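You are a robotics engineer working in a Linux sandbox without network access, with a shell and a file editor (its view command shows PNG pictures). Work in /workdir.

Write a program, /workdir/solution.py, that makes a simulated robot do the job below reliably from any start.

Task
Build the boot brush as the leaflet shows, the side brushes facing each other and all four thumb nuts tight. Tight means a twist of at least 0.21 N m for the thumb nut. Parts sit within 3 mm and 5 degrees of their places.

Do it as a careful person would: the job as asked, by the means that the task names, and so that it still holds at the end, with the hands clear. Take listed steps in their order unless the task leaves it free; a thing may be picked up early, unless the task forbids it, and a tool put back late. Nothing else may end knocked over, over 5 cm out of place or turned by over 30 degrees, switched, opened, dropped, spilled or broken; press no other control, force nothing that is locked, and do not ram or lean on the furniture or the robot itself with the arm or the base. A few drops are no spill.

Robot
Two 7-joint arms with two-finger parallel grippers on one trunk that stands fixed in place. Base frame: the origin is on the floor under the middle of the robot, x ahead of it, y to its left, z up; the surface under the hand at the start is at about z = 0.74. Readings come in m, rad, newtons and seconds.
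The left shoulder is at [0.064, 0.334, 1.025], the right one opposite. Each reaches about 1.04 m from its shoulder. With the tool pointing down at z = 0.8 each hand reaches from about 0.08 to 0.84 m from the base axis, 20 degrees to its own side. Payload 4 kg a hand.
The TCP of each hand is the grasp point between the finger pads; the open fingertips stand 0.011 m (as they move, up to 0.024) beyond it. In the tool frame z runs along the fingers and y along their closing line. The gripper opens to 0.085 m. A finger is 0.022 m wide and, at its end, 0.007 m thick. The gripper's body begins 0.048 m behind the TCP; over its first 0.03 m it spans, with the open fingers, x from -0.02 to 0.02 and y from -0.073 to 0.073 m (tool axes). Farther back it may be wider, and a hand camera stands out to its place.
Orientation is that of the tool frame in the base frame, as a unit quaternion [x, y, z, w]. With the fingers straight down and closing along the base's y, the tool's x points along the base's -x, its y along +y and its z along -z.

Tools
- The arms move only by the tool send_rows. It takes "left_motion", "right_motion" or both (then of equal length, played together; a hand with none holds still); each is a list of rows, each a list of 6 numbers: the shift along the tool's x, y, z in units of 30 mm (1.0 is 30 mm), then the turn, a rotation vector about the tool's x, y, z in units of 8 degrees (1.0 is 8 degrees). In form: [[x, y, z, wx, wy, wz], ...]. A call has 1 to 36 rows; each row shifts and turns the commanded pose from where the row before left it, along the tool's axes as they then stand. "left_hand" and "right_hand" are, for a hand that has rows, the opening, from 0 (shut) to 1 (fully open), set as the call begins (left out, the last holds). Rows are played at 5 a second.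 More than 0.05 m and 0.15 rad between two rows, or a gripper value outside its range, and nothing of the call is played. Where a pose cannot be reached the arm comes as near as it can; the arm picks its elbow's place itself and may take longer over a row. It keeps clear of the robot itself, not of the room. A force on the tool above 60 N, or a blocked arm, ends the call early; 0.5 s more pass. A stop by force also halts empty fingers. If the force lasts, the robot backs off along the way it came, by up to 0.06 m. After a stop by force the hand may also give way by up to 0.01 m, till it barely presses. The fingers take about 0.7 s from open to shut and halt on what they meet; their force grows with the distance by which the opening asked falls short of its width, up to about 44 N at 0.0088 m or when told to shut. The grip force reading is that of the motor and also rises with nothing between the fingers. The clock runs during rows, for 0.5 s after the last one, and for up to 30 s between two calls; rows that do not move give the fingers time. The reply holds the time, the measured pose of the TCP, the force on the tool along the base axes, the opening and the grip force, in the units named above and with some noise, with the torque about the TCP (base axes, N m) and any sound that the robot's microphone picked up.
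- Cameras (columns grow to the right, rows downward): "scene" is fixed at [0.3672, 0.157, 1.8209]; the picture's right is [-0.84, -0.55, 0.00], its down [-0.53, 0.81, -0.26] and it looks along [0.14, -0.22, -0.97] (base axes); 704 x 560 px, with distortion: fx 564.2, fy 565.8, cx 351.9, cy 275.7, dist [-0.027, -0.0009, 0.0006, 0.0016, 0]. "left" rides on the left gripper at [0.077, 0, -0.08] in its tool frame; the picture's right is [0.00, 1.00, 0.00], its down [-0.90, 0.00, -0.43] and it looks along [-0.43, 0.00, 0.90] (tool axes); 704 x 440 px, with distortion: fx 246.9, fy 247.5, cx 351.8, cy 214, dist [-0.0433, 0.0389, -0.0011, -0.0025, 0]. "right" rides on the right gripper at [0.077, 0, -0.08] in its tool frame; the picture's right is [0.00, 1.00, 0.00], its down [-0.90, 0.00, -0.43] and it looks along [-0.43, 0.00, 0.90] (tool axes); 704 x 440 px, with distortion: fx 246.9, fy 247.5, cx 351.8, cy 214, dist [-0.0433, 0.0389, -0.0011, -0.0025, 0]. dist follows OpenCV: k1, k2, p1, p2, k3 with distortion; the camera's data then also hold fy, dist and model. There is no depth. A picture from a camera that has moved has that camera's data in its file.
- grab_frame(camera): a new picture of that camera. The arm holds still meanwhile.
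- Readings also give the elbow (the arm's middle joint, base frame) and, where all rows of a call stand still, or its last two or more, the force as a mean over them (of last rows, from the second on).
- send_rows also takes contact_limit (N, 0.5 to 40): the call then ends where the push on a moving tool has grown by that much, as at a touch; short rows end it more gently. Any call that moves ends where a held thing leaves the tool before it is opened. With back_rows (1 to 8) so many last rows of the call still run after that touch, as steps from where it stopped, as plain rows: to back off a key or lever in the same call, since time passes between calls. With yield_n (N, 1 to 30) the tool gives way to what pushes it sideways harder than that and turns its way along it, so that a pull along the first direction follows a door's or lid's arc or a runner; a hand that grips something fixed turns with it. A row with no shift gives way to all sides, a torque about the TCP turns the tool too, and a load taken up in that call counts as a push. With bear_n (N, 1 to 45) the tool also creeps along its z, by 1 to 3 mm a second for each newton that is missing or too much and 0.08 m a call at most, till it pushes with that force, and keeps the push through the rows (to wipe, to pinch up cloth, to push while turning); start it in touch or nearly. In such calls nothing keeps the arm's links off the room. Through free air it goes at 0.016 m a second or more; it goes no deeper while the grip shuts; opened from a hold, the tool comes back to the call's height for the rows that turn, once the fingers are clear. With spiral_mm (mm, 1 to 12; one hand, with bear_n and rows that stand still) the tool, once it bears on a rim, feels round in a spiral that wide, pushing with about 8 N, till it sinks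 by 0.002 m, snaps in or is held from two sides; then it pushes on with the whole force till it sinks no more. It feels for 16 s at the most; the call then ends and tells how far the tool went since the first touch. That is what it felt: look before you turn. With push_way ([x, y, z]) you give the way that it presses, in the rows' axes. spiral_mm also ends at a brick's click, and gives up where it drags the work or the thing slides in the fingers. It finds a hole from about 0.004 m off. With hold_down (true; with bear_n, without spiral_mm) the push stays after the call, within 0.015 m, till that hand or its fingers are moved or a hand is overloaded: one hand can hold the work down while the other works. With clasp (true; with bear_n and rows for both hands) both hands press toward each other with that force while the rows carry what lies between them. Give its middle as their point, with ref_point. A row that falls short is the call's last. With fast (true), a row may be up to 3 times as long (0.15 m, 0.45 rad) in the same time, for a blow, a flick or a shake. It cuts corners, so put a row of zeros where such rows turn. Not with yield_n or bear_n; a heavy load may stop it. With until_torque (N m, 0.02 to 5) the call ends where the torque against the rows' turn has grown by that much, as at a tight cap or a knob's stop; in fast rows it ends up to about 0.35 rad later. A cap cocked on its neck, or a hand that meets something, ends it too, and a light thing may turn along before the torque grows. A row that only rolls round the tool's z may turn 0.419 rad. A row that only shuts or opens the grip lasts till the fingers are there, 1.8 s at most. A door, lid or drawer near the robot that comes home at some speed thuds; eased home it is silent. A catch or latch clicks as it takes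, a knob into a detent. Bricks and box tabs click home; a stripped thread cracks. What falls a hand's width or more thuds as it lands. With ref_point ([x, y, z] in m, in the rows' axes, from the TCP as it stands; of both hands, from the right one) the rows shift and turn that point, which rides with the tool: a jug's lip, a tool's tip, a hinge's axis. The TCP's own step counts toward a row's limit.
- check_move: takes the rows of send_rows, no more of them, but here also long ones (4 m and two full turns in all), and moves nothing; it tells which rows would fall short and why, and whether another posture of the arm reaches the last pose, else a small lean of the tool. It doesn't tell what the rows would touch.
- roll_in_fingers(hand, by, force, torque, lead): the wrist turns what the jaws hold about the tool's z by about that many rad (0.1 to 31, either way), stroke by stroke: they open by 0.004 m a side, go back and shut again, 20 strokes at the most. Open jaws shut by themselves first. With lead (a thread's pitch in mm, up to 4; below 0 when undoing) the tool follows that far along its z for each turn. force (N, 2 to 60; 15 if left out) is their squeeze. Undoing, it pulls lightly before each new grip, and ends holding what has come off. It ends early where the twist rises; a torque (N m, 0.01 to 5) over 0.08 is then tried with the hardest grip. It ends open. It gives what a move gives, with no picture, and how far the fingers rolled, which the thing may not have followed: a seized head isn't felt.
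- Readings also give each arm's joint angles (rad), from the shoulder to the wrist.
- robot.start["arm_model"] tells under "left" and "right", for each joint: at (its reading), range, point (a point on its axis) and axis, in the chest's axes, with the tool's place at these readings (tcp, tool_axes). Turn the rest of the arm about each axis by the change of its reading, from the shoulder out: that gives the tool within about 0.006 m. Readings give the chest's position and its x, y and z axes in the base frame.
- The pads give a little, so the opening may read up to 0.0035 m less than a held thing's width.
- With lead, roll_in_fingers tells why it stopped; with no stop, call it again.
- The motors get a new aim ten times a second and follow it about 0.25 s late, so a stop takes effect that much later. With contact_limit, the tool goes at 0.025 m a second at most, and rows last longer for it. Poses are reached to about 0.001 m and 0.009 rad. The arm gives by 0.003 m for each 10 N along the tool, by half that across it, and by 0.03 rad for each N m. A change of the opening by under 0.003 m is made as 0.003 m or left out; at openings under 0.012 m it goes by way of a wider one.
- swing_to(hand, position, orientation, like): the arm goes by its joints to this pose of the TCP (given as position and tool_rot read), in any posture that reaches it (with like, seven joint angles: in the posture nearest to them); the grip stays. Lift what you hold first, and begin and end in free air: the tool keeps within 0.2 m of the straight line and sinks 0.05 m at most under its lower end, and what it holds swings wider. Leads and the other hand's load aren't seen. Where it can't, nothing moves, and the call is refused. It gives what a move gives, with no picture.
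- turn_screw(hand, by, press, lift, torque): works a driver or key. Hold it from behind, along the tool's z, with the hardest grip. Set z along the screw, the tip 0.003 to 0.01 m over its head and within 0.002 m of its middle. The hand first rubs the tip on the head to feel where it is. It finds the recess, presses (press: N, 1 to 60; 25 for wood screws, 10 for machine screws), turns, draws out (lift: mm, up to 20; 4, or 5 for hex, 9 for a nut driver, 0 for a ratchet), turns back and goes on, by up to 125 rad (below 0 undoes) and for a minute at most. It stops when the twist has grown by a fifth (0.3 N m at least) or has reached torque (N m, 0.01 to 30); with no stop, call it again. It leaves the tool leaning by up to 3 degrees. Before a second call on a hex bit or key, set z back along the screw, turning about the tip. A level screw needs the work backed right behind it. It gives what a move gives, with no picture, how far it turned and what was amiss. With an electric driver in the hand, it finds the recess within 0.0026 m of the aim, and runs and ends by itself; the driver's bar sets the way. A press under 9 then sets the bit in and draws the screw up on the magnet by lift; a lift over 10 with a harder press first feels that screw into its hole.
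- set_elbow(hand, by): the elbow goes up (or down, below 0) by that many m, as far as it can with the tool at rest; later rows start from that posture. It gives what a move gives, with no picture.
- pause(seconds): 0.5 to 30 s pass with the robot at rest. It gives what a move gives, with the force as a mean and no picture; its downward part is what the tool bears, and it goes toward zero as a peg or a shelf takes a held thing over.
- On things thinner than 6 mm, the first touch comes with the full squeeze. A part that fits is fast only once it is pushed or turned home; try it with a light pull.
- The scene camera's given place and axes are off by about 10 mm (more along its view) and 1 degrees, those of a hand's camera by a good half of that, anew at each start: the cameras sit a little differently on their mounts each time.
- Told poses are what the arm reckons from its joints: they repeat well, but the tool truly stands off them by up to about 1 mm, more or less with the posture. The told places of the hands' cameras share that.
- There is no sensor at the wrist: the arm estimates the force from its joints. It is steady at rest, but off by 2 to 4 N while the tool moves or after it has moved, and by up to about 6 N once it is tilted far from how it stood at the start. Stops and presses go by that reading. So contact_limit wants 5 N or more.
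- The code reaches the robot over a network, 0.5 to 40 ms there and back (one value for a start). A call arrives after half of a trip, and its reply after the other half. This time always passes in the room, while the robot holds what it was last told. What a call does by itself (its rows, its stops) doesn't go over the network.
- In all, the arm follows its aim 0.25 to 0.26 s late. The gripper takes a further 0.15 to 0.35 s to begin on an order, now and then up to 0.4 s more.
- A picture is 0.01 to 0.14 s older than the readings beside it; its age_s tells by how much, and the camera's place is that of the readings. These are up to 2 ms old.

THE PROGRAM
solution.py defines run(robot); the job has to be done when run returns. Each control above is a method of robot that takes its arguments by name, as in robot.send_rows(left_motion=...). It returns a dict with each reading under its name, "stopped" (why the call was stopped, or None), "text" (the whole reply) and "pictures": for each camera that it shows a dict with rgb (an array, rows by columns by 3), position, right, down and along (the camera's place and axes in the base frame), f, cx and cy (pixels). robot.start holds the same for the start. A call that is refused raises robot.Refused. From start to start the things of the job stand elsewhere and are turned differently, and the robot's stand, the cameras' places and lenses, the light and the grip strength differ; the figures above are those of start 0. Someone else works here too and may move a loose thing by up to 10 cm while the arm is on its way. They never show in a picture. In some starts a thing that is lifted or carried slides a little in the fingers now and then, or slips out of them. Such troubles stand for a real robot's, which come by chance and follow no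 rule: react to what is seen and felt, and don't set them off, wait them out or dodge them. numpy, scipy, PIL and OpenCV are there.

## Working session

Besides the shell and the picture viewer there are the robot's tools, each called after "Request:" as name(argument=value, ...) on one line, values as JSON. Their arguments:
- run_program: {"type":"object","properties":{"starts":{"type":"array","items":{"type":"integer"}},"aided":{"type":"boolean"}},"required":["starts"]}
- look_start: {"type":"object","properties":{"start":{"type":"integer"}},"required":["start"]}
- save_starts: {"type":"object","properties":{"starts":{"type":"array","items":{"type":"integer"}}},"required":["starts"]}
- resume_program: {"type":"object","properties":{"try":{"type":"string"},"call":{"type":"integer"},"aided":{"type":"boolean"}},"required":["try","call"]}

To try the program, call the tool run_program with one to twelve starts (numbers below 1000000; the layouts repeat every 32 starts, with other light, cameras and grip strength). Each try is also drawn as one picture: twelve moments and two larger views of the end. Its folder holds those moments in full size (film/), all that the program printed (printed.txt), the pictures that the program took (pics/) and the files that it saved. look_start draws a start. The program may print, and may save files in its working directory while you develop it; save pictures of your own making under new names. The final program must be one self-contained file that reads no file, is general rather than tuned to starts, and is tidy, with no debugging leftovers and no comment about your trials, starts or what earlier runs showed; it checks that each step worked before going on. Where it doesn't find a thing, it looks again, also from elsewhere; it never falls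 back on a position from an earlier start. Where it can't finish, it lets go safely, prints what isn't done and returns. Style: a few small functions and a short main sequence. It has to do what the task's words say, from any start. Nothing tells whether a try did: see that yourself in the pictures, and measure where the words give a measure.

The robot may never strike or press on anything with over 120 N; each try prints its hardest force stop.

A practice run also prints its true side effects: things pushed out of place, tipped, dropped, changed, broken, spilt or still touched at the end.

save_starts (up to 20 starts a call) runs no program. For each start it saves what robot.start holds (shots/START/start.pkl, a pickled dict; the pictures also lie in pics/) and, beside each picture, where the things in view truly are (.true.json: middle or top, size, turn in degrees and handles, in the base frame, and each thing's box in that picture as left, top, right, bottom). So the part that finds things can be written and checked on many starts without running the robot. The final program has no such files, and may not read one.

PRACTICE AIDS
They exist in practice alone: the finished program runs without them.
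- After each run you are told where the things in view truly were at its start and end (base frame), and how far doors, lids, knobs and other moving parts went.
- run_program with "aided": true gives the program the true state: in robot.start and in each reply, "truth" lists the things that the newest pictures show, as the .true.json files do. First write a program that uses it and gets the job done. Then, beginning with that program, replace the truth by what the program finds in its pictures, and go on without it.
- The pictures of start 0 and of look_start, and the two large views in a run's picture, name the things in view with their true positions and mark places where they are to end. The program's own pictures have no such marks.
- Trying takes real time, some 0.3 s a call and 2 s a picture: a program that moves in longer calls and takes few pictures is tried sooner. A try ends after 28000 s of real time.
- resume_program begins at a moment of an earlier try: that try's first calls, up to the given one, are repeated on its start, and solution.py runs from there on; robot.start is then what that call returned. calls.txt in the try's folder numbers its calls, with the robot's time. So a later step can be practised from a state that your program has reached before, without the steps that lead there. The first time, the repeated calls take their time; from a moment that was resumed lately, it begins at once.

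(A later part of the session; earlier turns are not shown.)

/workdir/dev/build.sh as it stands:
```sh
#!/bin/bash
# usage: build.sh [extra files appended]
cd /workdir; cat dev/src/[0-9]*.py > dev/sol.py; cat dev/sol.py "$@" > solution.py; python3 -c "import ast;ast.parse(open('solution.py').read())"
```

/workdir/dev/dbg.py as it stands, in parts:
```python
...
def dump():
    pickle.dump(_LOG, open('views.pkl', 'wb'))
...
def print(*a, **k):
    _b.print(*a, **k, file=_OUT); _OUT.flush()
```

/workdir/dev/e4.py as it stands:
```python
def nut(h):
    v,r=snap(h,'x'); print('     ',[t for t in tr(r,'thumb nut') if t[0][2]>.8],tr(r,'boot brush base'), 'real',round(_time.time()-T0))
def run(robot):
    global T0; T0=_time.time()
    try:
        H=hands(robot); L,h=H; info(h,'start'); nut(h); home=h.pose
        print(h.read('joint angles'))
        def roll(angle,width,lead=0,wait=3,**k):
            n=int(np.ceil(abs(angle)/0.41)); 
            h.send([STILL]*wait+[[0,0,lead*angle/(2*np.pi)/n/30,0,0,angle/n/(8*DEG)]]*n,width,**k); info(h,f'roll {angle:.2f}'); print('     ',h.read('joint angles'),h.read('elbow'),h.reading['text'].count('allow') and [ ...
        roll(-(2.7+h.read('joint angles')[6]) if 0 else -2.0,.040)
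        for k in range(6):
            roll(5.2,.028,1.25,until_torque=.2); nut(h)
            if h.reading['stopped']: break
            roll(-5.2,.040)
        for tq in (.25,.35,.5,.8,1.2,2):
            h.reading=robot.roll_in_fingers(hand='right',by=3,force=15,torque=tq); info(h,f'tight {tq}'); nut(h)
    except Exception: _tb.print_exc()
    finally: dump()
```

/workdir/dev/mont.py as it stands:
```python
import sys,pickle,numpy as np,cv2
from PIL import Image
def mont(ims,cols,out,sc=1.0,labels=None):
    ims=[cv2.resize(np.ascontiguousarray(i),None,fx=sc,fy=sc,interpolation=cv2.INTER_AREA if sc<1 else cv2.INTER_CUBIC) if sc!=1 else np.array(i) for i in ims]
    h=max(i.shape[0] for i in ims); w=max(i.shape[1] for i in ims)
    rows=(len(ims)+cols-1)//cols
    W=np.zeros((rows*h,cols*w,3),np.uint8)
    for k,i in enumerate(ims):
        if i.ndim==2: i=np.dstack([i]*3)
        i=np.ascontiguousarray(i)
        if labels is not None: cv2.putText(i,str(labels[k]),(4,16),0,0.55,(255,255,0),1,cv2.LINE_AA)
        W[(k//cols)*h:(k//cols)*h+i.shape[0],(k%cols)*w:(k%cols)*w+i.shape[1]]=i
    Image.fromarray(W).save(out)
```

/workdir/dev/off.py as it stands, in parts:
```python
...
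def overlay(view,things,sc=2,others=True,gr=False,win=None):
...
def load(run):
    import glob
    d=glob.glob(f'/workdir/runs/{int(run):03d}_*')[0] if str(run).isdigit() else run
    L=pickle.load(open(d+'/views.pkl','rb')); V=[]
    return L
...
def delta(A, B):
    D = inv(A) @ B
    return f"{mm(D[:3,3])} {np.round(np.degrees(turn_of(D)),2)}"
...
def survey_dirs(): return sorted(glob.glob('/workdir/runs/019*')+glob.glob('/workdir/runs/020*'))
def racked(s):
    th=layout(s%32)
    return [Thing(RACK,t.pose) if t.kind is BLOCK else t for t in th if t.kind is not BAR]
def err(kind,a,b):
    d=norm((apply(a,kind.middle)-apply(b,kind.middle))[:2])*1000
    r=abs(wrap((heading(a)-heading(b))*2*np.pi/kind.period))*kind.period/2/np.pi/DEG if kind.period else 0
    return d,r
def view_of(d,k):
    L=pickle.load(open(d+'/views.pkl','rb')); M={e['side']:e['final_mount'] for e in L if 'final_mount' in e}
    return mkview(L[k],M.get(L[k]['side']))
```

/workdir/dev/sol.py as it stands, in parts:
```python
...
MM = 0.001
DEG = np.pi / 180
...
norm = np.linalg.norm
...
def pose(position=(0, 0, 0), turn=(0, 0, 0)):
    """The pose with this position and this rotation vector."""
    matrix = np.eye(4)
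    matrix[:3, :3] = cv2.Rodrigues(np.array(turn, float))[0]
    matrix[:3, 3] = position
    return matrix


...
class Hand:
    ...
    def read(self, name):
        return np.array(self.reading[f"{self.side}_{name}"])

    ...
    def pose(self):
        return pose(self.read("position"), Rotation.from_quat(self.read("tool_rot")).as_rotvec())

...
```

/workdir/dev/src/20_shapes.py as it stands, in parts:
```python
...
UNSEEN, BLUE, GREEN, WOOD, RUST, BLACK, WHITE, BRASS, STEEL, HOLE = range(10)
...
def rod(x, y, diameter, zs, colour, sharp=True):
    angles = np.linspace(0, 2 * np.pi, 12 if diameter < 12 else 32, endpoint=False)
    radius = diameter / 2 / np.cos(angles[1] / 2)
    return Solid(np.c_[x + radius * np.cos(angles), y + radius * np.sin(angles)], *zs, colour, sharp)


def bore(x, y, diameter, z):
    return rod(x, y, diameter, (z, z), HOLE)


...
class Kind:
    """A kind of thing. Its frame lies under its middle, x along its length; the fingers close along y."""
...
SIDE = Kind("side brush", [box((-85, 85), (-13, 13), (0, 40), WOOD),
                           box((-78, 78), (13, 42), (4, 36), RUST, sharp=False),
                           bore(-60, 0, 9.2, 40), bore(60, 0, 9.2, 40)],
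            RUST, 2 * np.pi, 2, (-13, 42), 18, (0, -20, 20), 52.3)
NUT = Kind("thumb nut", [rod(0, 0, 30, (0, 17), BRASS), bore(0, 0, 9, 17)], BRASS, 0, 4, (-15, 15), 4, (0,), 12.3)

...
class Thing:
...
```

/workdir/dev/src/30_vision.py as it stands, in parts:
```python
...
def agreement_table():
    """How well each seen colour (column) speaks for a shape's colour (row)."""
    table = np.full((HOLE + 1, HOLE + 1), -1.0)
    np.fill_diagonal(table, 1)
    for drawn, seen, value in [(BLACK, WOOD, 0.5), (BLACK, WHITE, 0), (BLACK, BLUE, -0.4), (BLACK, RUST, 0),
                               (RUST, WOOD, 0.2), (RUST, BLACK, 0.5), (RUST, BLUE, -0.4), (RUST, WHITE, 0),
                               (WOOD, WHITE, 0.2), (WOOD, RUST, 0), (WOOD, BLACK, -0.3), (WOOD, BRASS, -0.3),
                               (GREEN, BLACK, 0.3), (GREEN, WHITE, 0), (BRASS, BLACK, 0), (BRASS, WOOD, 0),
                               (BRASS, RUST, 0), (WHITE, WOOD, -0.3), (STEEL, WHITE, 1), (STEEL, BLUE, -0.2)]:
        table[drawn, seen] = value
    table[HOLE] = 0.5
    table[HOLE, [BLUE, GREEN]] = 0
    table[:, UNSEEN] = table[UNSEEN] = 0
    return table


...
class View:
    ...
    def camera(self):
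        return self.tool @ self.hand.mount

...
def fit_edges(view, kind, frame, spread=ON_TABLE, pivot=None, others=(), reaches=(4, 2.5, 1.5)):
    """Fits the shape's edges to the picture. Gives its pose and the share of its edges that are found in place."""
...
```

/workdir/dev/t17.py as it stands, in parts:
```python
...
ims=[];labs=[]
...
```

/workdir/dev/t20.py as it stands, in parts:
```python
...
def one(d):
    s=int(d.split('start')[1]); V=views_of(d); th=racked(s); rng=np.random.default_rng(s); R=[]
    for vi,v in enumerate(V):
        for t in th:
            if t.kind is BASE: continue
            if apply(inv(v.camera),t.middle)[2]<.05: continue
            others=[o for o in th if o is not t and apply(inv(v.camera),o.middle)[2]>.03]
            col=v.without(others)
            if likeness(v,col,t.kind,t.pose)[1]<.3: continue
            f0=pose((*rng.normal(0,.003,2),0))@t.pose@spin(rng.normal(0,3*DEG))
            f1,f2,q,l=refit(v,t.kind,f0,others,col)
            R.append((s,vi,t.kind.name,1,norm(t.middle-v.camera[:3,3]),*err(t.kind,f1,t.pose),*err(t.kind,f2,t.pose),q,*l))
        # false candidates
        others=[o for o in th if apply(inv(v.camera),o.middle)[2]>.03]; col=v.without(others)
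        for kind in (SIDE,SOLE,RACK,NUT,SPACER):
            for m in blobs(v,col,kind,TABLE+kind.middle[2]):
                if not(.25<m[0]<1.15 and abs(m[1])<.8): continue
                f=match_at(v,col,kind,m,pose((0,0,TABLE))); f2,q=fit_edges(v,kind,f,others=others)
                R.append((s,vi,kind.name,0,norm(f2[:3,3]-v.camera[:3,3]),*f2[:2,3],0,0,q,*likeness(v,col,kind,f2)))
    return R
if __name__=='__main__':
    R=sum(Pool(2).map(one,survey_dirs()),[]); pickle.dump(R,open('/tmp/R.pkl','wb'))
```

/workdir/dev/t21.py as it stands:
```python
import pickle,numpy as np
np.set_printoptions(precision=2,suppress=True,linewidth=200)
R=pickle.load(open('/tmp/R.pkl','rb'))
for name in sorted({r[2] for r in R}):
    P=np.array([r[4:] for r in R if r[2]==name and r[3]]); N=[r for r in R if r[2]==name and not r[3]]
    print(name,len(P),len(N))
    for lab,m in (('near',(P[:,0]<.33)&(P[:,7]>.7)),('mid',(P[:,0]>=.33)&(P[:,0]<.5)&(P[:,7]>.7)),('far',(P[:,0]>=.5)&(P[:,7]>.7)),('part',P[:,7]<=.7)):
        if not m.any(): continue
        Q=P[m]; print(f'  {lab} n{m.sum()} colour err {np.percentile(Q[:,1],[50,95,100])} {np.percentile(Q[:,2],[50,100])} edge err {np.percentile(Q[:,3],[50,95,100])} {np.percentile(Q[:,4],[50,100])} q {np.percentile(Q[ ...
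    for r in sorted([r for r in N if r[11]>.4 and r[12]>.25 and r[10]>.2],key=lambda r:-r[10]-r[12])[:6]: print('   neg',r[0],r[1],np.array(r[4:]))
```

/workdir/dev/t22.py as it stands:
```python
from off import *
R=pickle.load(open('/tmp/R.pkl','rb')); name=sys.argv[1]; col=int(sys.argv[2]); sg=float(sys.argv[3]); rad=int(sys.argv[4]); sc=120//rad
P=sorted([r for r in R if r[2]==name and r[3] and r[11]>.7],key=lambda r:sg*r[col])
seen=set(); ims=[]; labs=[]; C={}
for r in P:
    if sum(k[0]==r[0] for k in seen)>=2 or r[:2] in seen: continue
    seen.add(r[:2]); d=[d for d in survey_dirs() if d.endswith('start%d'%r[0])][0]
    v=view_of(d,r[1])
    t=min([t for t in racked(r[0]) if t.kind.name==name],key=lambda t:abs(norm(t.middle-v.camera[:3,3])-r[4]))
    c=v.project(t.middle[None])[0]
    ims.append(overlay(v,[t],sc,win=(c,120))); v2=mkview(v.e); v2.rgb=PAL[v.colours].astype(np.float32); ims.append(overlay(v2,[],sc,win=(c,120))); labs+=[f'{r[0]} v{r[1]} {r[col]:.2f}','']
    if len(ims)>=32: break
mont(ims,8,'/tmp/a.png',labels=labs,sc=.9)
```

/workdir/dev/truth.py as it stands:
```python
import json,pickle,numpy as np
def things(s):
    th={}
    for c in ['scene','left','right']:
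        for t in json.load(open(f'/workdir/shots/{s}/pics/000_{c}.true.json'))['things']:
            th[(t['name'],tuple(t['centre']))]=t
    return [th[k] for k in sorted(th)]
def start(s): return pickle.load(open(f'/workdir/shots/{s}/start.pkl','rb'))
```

```bash
cd /workdir/dev; python3 - <<'EOF'
s=open('src/20_shapes.py').read()
s=s.replace('''NUT = Kind("thumb nut", [rod(0, 0, 30, (0, 17), BRASS), bore(0, 0, 9, 17)], BRASS, 0, 4, (-15, 15), 4, (0,), 12.3)''',
'''NUT = Kind("thumb nut", [rod(0, 0, 29, (5.4, 16.5), BRASS), rod(0, 0, 16, (0, 5.4), BRASS, sharp=False), bore(0, 0, 8.6, 16.5)],
           BRASS, 0, 4, (-15, 15), 4, (0,), 12.3)''')
open('src/20_shapes.py','w').write(s)
s=open('src/30_vision.py').read()
s=s.replace("(BRASS, BLACK, 0), (BRASS, WOOD, 0),","(BRASS, BLACK, 0), (BRASS, WOOD, 0.6), (BRASS, WHITE, 0.4), (BRASS, GREEN, 0),")
open('src/30_vision.py','w').write(s)
s=open('t20.py').read()
s=s.replace("*err(t.kind,f2,t.pose),q,*l))","*err(t.kind,f2,t.pose),q,*l)); F[s,vi,t.kind.name,R[-1][4]]=(f1,f2)").replace("R=[]\n","R=[]; F={}\n",1).replace("    return R\n","    pickle.dump(F,open(f'/tmp/F{s}.pkl','wb')); return R\n")
open('t20.py','w').write(s)
s=open('t22.py').read()
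s=s.replace("ims.append(overlay(v,[t],sc,win=(c,120)));","f1,f2=pickle.load(open(f'/tmp/F{r[0]}.pkl','rb'))[r[0],r[1],name,r[4]]; ims.append(overlay(v,[Thing(t.kind,f2)],sc,win=(c,120)));").replace("overlay(v2,[],sc","overlay(v2,[Thing(t.kind,f1)],sc")
open('t22.py','w').write(s)
EOF
./build.sh; OMP_NUM_THREADS=1 OPENBLAS_NUM_THREADS=1 python3 t20.py; python3 t21.py | tail -9;  python3 t22.py "side brush" 9 1 60
```

```text
thumb nut 392 36
  near n33 colour err [0.98 1.94 2.14] [0. 0.] edge err [0.88 1.71 2.05] [0. 0.] q [0.82 0.84 0.96] agree [0.46 0.83 0.86] ground [1. 1. 1.]
  mid n239 colour err [1.5  3.39 6.96] [0. 0.] edge err [0.98 2.65 7.16] [0. 0.] q [0.74 0.85 0.96] agree [0.38 0.5  0.82] ground [0.9 1.  1. ]
  far n62 colour err [2.48 6.46 7.58] [0. 0.] edge err [1.86 6.48 7.58] [0. 0.] q [0.   0.   0.93] agree [0.53 0.58 0.78] ground [0.97 1.   1.  ]
  part n58 colour err [1.72 4.39 5.38] [0. 0.] edge err [1.32 4.05 5.38] [0. 0.] q [0.   0.   0.89] agree [0.55 0.66 0.8 ] ground [1. 1. 1.]
   neg 120 2 [0.53 1.05 0.45 0.   0.   0.44 0.95 1.06 0.46]
   neg 23 2 [0.56 0.98 0.62 0.   0.   0.5  0.96 1.09 0.27]
   neg 103 2 [0.5  0.99 0.46 0.   0.   0.46 0.96 1.1  0.27]
   neg 102 2 [0.48 0.99 0.42 0.   0.   0.51 0.96 1.09 0.27]
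```

View /tmp/a.png

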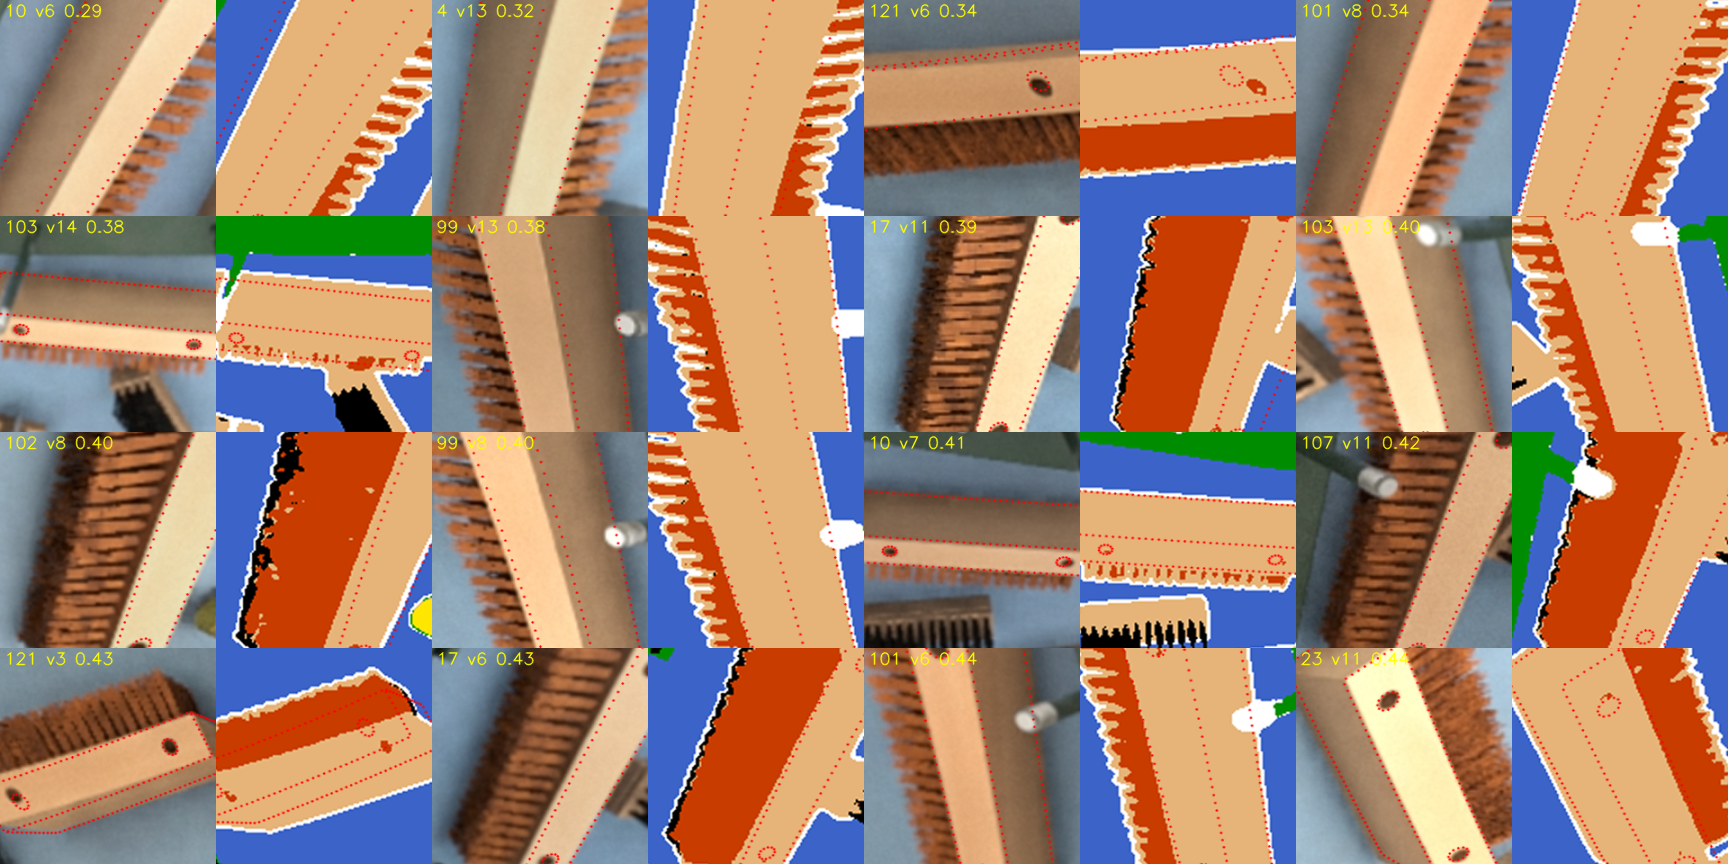

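```bash
cd /workdir/dev; python3 - <<'EOF'
from off import *
print([(s,[(t['tilt'],t['foot_top_z']) for t in true_things(s) if t['name']=='side brush']) for s in (10,4,25,5,7,3,17,6)])
from collections import Counter
print(Counter((t['name'],t['tilt']) for s in range(32) for t in true_things(s)))
R=pickle.load(open('/tmp/R.pkl','rb')); name='side brush'
for r in sorted([r for r in R if r[2]==name and r[3] and r[11]>.7],key=lambda r:r[9])[:14]:
    d=[d for d in survey_dirs() if d.endswith('start%d'%r[0])][0]; v=view_of(d,r[1]); th=racked(r[0])
    t=min([t for t in th if t.kind.name==name],key=lambda t:abs(norm(t.middle-v.camera[:3,3])-r[4]))
    f,q=fit_edges(v,SIDE,t.pose,np.array([5*MM,5*MM,1*MM,4*DEG,0,3*DEG]),t.pose@pose((0,13*MM,0)),reaches=(6,4,2.5,1.5))
    tt=min([x for x in v.e['truth'] if x['name']==name] or [None],key=lambda x:0 if x is None else norm(x['centre']-t.middle))
    print(r[:2],round(r[9],2),round(q,2),delta(t.pose,f),tt and (tt['tilt'],tt['foot_top_z']))
EOF
```

```text
[(10, [(6, [0.737, 0.782]), (6, [0.737, 0.782])]), (4, [(0, [0.74, 0.78]), (6, [0.737, 0.782])]), (25, [(0, [0.74, 0.78]), (6, [0.737, 0.782])]), (5, [(0, [0.74, 0.78]), (6, [0.737, 0.782])]), (7, [(0, [0.74, 0.78]), (6, [0.737, 0.782])]), (3, [(6, [0.737, 0.782]), (6, [0.737, 0.782])]), (17, [(0, [0.74, 0.78]), (6, [0.737, 0.782])]), (6, [(6, [0.737, 0.782]), (0, [0.74, 0.78])])]
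Counter({('post spacer', 0): 128, ('thumb nut', 0): 128, ('sole brush', 0): 96, ('side brush', 6): 40, ('boot brush base', 0): 32, ('mud bar', 0): 32, ('side brush', 0): 24, ('bar block', 0): 16})
(10, 6) 0.29 0.35 [-1.58  4.34 -0.46] [6.03 0.   0.46] (6, [0.737, 0.782])
(4, 13) 0.32 0.96 [-0.09 -0.78  3.2 ] [-5.44 -0.    0.22] (6, [0.737, 0.782])
(121, 6) 0.34 0.99 [ 0.82 -1.14  1.97] [-5.88  0.   -0.18] (6, [0.737, 0.782])
(101, 8) 0.34 0.99 [ 0.24 -1.08  3.59] [-5.34  0.    0.61] (6, [0.737, 0.782])
(103, 14) 0.38 0.93 [ 0.08 -0.6   3.15] [-5.03  0.   -0.12] (6, [0.737, 0.782])
(99, 13) 0.38 0.98 [ 1.41 -1.77  2.87] [-5.4  -0.    0.05] (6, [0.737, 0.782])
(17, 11) 0.39 0.97 [ 0.84 -3.54  3.29] [-6.21  0.   -0.12] (6, [0.737, 0.782])
(103, 13) 0.4 0.98 [-0.16 -1.11  3.03] [-5.17  0.   -0.24] (6, [0.737, 0.782])
(103, 1) 0.4 0.99 [ 0.67 -3.71  2.8 ] [-7.42  0.    0.11] (6, [0.737, 0.782])
(102, 8) 0.4 0.99 [ 1.48 -3.    3.04] [-6.55 -0.    0.67] (6, [0.737, 0.782])
(99, 8) 0.4 0.99 [ 0.34 -1.51  2.94] [-5.33 -0.    0.17] (6, [0.737, 0.782])
(10, 6) 0.4 1.0 [ 1.6  -1.64  3.01] [-6.12  0.   -0.18] (6, [0.737, 0.782])
(99, 11) 0.41 0.96 [ 1.86 -1.89  3.46] [-5.53 -0.    0.21] (6, [0.737, 0.782])
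(10, 7) 0.41 0.99 [-0.85  0.25  3.61] [-5.17 -0.    0.48] (6, [0.737, 0.782])
```

```bash
cd /workdir; grep -n -i -B3 -A12 "drag" dev/e1.py dev/e2.py dev/e4.py dev/explib.py | head -60; grep -l -i "drag" runs/*/printed.txt; for r in 005 006 007 008; do echo == $r; head -c 900 runs/${r}_*/printed.txt; done; ls runs/008_start0
```

```text
== 005
left go [0.4 0.4 1.1] err [ 0.2 -0.2 -1. ] [-0.2257 -0.0398 -0.077 ] F [0.3, -0.8, -1.9] w 0.0851 None t 2.8
right go [ 0.5643 -0.104   0.9852] err [-0.2108  0.5     0.5634] [ 0.1119 -0.0419 -0.0248] F [-0.9, 1.6, -2.0] w 0.0851 None t 6.7
   q [0.265, 1.052, -0.38, 0.452, 0.127, 2.056, 2.655] tcp [ 0.5641 -0.1035  0.9858]
right go [ 0.4761 -0.104   0.9638] err [ 0.01 -0.2  -0.5 ] [-0.1146 -0.1146 -0.1146] F [-0.3, 0.7, -0.3] w 0.0851 None t 8.4
   q [0.227, 0.497, -0.415, 1.524, 0.215, 1.164, 2.456] tcp [ 0.4761 -0.1042  0.9633]
right go [ 0.3865 -0.104   0.964 ] err [-0.4012 -0.1     0.1662] [0.2257 0.077  0.0398] F [-2.1, -0.7, 0.4] w 0.0851 None t 9.6
   q [0.522, 0.162, -0.307, 2.047, 0.449, 0.745, 2.019] tcp [ 0.3861 -0.1041  0.9642]
right go [ 0.4834 -0.1216  0.9638] err [1.014 0.614 0.   ] [-0.1496  0.062   0.134 ] F [-2.3, -0.2, -0.6] w 0.0851 None t 11.6
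   q [-0.059, 0.611, -0== 006
left go [0.4  0.45 1.05] err [ 0.2  0.1 -0.4] [-0.081  -0.081   0.1621] F [-1.7, -0.2, -0.5] w 0.0851 None t 3.2
right go [ 0.55 -0.55  0.85] err [ 0.7 -1.   0.7] [ 0.081   0.2429 -0.081 ] F [-0.7, 0.3, -1.3] w 0.0851 None t 6.1
[0, 0, 0] [-0.6  0.2  0. ] [0.707, 0.708, -0.001, -0.001] [-1.1, 0.4, -1.5] [-0.15, -0.14, -0.04] 6.8
[0.5, 0, 0] [0.9 0.6 0.4] [0.707, 0.708, -0.001, -0.001] [-1.5, 0.5, -1.3] [-0.23, -0.32, -0.02] 7.5
[0.5, 0, 0] [-0.1  0.  -0.2] [0.707, 0.708, -0.001, -0.001] [-1.5, 0.5, -1.1] [-0.24, -0.31, -0.01] 8.2
[0.5, 0, 0] [0.  0.  0.1] [0.707, 0.708, -0.001, -0.001] [-1.5, 0.6, -1.2] [-0.24, -0.3, -0.02] 8.9
[-0.5, 0, 0] [0. 0. 0.] [0.707, 0.708, -0.001, -0.001] [-1.6, 0.5, -1.2] [-0.24, -0.32, -0.02] 9.6
[-0.5, 0, 0] [ 0.  -0.1 -0.1] [0.707, 0.708, -0.001, -0.001] [-1.5, 0.5, -1.0] [-0.23, -0.31, -0.02] 10.3
[-0.5, 0, 0] [-1.1 -0.4 -0.2] [0.707, 0.708, -0.001, -0.001== 007
left go [0.4  0.45 1.05] err [-0.3  0.1  0. ] [-0.162  0.     0.081] F [0.6, 0.9, 0.6] w 0.0852 None t 3.0
right go [ 0.55 -0.55  0.85] err [ 0.  -0.2 -0.5] [-0.081  0.081 -0.   ] F [1.3, 0.3, 0.1] w 0.0852 None t 6.1
a [0.3 0.  0. ] [-0.5  0.2  0.5] [1.5, -0.8, -0.4]
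a [0.6 0.  0. ] [-0.2 -0.2  0.3] [1.8, -1.0, -0.5]
a [0.9 0.  0. ] [0.2 0.6 0.2] [1.4, 0.4, 0.1]
a [1.2 0.  0. ] [-0.1  0.6  0.2] [1.4, 0.4, -0.1]
a [1.5 0.  0. ] [-0.4  0.6  0.2] [1.3, 0.5, 0.1]
a [1.8 0.  0. ] [0.2 0.1 0.2] [0.9, -1.2, -1.2]
a [2.1 0.  0. ] [-0.2  0.2  0.1] [1.1, -1.2, -1.3]
a [2.4 0.  0. ] [-0.5  0.2  0.2] [0.9, -1.1, -1.2]
a [2.1 0.  0. ] [-0.2  0.2  0.2] [0.9, -1.2, -1.2]
a [1.8 0.  0. ] [0.1 0.2 0.2] [1.0, -1.1, -1.2]
a [1.5 0.  0. ] [0.4 0.2 0.2] [1.1, -1.0, -1.1]
a [1.2 0.  0. ] [-0.2  0.6  0.4] [1.1, -1.2, -1.5]
a [0.9 0.  0. ] [0.1 0.6 0.4] [1.0, -1.3, -1.6]
a [0.6 0.  0. ] [0.4 0.6 0.3] [1.1, -1.== 008
left go [0.4  0.45 1.05] err [ 0.2  0.1 -0.4] [-0.081  -0.081   0.1621] F [-1.7, -0.2, -0.5] w 0.0851 None t 3.2
right go [ 0.4896 -0.141   0.9   ] err [-0.2  0.  -0.6] [-0.1621 -0.001  -0.0517] F [-0.9, 0.0, -0.8] w 0.0851 None t 6.2
right go [ 0.4896 -0.141   0.772 ] err [0.7 0.7 0.4] [0.4047 0.0835 0.1104] F [-1.5, 0.5, -0.3] w 0.0851 None t 7.7
0.0699 [-1.5, 0.3, 1.2] 44.1
[ 0.4814 -0.1417  0.7718] [17.0, 1.2, -1.4] [0.26, -0.1, -0.3] 0.0699 [0.708, 0.707, 0.008, 0.001]
[ 0.4833 -0.1413  0.7713] [-25.6, -2.4, 4.4] [0.06, -0.15, 0.0] 0.0699 [0.699, 0.715, -0.006, -0.005]
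[ 0.5082 -0.1393  0.7717] [-30.3, -1.9, 9.3] [-0.23, -0.45, 0.29] 0.0699 [0.696, 0.718, -0.008, -0.007]
[ 0.5355 -0.1381  0.7718] [-33.3, -1.6, 6.6] [-0.27, -0.58, -0.09] 0.0699 [0.696, 0.718, -0.008, -0.008]
[ 0.5638 -0.1372  0.7721] [-33.5, -2.3, 10.7] [-0.09, -0.38, -0.04] 0.0699 [0.696, 0.717, -0.009, -0.009]
[ 0.calls.txt
film
film.png
pics
printed.txt
solution.py
```

```bash
cd /workdir; tail -25 runs/008_start0/solution.py; cat runs/008_start0/printed.txt | tail -8
```

```text
def mk(robot):
    st={'last':robot.start}
    return Arm(robot,'left',st),Arm(robot,'right',st)
def look(A,target,dist,yaw,tilt,name=None,off=(0,0)):
    R=ori(yaw,tilt)
    al=R@np.array([-0.43,0,0.903])
    dn=R@np.array([-0.903,0,-0.43]); rt=R@np.array([0,1.,0])
    c=np.array(target)-al*dist-dn*off[1]-rt*off[0]
    A.cam_at(c,R)
    print('   q',A.st['last'][A.n+'_joint angles'],'tcp',A.p)
    r=A.snap(); A.st.setdefault('pics',[]).append((name,A.n,A.p,A.R,r['pictures'][A.n]))
def dump(A): pickle.dump(A.st['pics'],open('pics.pkl','wb'))
def run(robot):
    L,R=mk(robot)
    L.go([0.40,0.45,1.05],ori(90))
    def step(ds,**kw):
        r=R.send([[float(v) for v in np.r_[ori(-90).T@np.array(d)/30,0,0,0]] for d in ds],**kw); return r
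    R.go([0.4896,-0.141,0.9],ori(-89.3))
    R.go([0.4896,-0.141,0.772],ori(-89.3))
    r=R.send([[0]*6]*6,hand=0); print(r['right_width'],r['right_force'],r['right_grasp_force'])
    for k in range(5):
        r=step([[-4,0,0]]*5 if k==0 else [[4,0,0]]*7); print(R.p,r['right_force'],r['right_torque'],r['right_width'],r['right_tool_rot'])
    r=step([[-3,0,0]]*2); print(R.p,r['right_force'],r['right_torque'],r['right_width'],r['right_tool_rot'])
    R.send([[0]*6]*4,hand=1)
    R.go(R.p+[0,0,0.15])
0.0699 [-1.5, 0.3, 1.2] 44.1
[ 0.4814 -0.1417  0.7718] [17.0, 1.2, -1.4] [0.26, -0.1, -0.3] 0.0699 [0.708, 0.707, 0.008, 0.001]
[ 0.4833 -0.1413  0.7713] [-25.6, -2.4, 4.4] [0.06, -0.15, 0.0] 0.0699 [0.699, 0.715, -0.006, -0.005]
[ 0.5082 -0.1393  0.7717] [-30.3, -1.9, 9.3] [-0.23, -0.45, 0.29] 0.0699 [0.696, 0.718, -0.008, -0.007]
[ 0.5355 -0.1381  0.7718] [-33.3, -1.6, 6.6] [-0.27, -0.58, -0.09] 0.0699 [0.696, 0.718, -0.008, -0.008]
[ 0.5638 -0.1372  0.7721] [-33.5, -2.3, 10.7] [-0.09, -0.38, -0.04] 0.0699 [0.696, 0.717, -0.009, -0.009]
[ 0.5665 -0.1374  0.772 ] [-17.9, 0.6, 0.3] [-0.16, -0.83, -0.16] 0.0699 [0.698, 0.716, -0.006, -0.009]
right go [ 0.5664 -0.1374  0.9218] err [ 7.5 -1.9  0.2] [-0.1552 -0.9728 -0.4876] F [-1.0, -0.5, 0.8] w 0.0851 None t 24.6
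```

```bash
cd /workdir; grep -A1 -h "seat:" runs/01[2-6]_start0/printed.txt | cut -c1-260 | head -40; grep -h "down:" runs/012_start0/printed.txt | cut -c1-200 | head -3; grep -h -i "roll" runs/017_start0/printed.txt | cut -c1-700 | head -4
```

```text
  seat: t72 tcp[ 519.9 -105.   790.1] w36.1 F[-0.4  1.   0.6] T[-0.12 -0.23 -0.13] gf44.1 stop=stopped in row 5 (left hand): the force on the tool changed by as much as was asked; the commanded pose now lies on the row's line, as far along as the tool got | le
  err [ 0.25  0.02 11.24]
--
  seat: t91 tcp[ 458.  -104.9  781.1] w36.1 F[-2.8  2.6  3.5] T[-0.13 -0.21 -0.2 ] gf43.9 stop=None | left joints allow a turn about the tool's z of: [2.967, -4.363]
  err [-0.33 -0.53  1.97]
--
  seat: t112 tcp[ 582.  -102.5  781.4] w36.1 F[ 1.3 -1.7  2. ] T[-0.11 -0.02  0.06] gf43.5 stop=None | left joints allow a turn about the tool's z of: [2.269, -4.189]
  err [ 0.5  -1.88  1.67]
--
  seat: t132 tcp[ 404.8 -101.6  818.6] w4.2 F[-0.9  0.  -0.8] T[ 0.22 -0.04 -0.21] gf40.3 stop=stopped in row 8 (left hand): the force on the tool changed by as much as was asked; the commanded pose now lies on the row's line, as far along as the tool got | le
  err [ 0.08 -0.25 15.21]
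--
  seat: t156 tcp[ 454.2 -200.5  887.9] w21.7 F[-1.2 -0.5  1.5] T[-0.04 -0.06  0.04] gf43.4 stop=stopped in row 5 (right hand): the force on the tool changed by as much as was asked; the commanded pose now lies on the row's line, as far along as the tool got | 
  err [ 0.03 -0.28 86.17]
--
  seat: t180 tcp[451.9  -3.7 801.4] w21.7 F[-2.5  1.   1.7] T[-0.03  0.04  0.07] gf43.6 stop=stopped in row 25 (right hand): the force on the tool changed by as much as was asked; the commanded pose now lies on the row's line, as far along as the tool got | ri
  err [-1.11  1.16  1.42]
--
  seat: t199 tcp[ 575.9 -202.2  875.8] w21.3 F[-3.1  1.2  2. ] T[-0.07 -0.11  0.1 ] gf43.2 stop=stopped in row 7 (right hand): the force on the tool changed by as much as was asked; the commanded pose now lies on the row's line, as far along as the tool got | 
  err [-0.77  0.48 74.65]
--
  seat: t221 tcp[572.8  -1.8 801.4] w22.0 F[-5.4  2.8  6.4] T[-0.18 -0.09 -0.03] gf43.5 stop=None | right joints allow a turn about the tool's z of: [3.316, -3.84]
  err [-0.18  1.5   1.46]
--
  seat: t265 tcp[ 514.4 -187.8  866.2] w54.7 F[-1.5 -0.8 -0.7] T[-0.06 -0.48  0.03] gf42.8 stop=stopped in row 10 (right hand): the force on the tool changed by as much as was asked; the | 
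  err [-0.05  0.93 38.59]
--
  seat: t286 tcp[ 446.4 -209.   899.9] w54.7 F[-1.5 -0.2 -0.5] T[-0.08 -0.23  0.04] gf42.5 stop= | 
  err [ 0.21  0.67 -1.68]
--
  seat: t329 tcp[ 454.3 -271.6  889.1] w30.0 F[-1.2 -1.   1.6] T[-0.12  0.    0.  ] gf43.6 stop= | right hand out of reach, approached as far as the arm can: row 2 (row 2: joint 4 at its end (1 is at the shoulder); short by 0.005 m and 0.087 rad)
  err [ 13.01 -67.31  31.57]
--
  seat: t262 tcp[513.2 -18.  879.1] w54.7 F[-1.  -0.6  0.3] T[ 0.11 -0.06  0.06] gf43.9 stop=stopped in row 7 (right hand): the force on the tool changed by as much as was asked; the  | 
  err [ 0.89 -0.2  50.9 ]
--
  seat: t281 tcp[ 455.6 -204.1  865.1] w29.6 F[-2.1  1.8  2.4] T[ 0.01  0.07 -0.16] gf43.2 stop=stopped in row 5 (right hand): the force on the tool changed by as much as was asked; the  | 
  err [-0.81  0.3   6.4 ]
  down: t63 tcp[426.9 263.4 766.5] w52.4 F[ 0.7  0.3 -0.2] T[ 0.13 -0.07  0.04] gf0.0 stop=None | left joints allow a turn about the tool's z of: [2.793, -5.585]
  down: t82 tcp[641.8 133.3 766.4] w52.1 F[ 0.7 -1.2  0.2] T[ 0.22  0.   -0.21] gf0.1 stop=None | left joints allow a turn about the tool's z of: [1.92, -5.236]
  down: t102 tcp[708.7  25.  767.4] w52.1 F[ 1.1  1.8 -0.7] T[-0.24 -0.11 -0.06] gf0.0 stop=None | left joints allow a turn about the tool's z of: [3.84, -2.443]
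  roll: t458 tcp[ 455.5 -203.7  854.4] w44.1 F[-1.2 -0.9 -0.3] T[ 0.1  -0.11 -0.17] gf0.0 stop=the twist at the wrist rose to the torque asked for | fingers rolled: 12.479 strokes: 6
{'stopped': 'the twist at the wrist rose to the torque asked for', 'time': 458.4, 'fingers rolled': 12.479, 'strokes': 6} 152.14239716529846
  roll: t470 tcp[ 455.3 -203.9  854.5] w44.1 F[-0.6 -0.2  0.1] T[-0.06 -0.07 -0.23] gf0.1 stop=the twist at the wrist rose to the torque asked for | fingers rolled: 0.0 strokes: 2
{'stopped': 'the twist at the wrist rose to the torque asked for', 'time': 470.5, 'fingers rolled': 0.0, 'strokes': 2} 178.5705623626709
```

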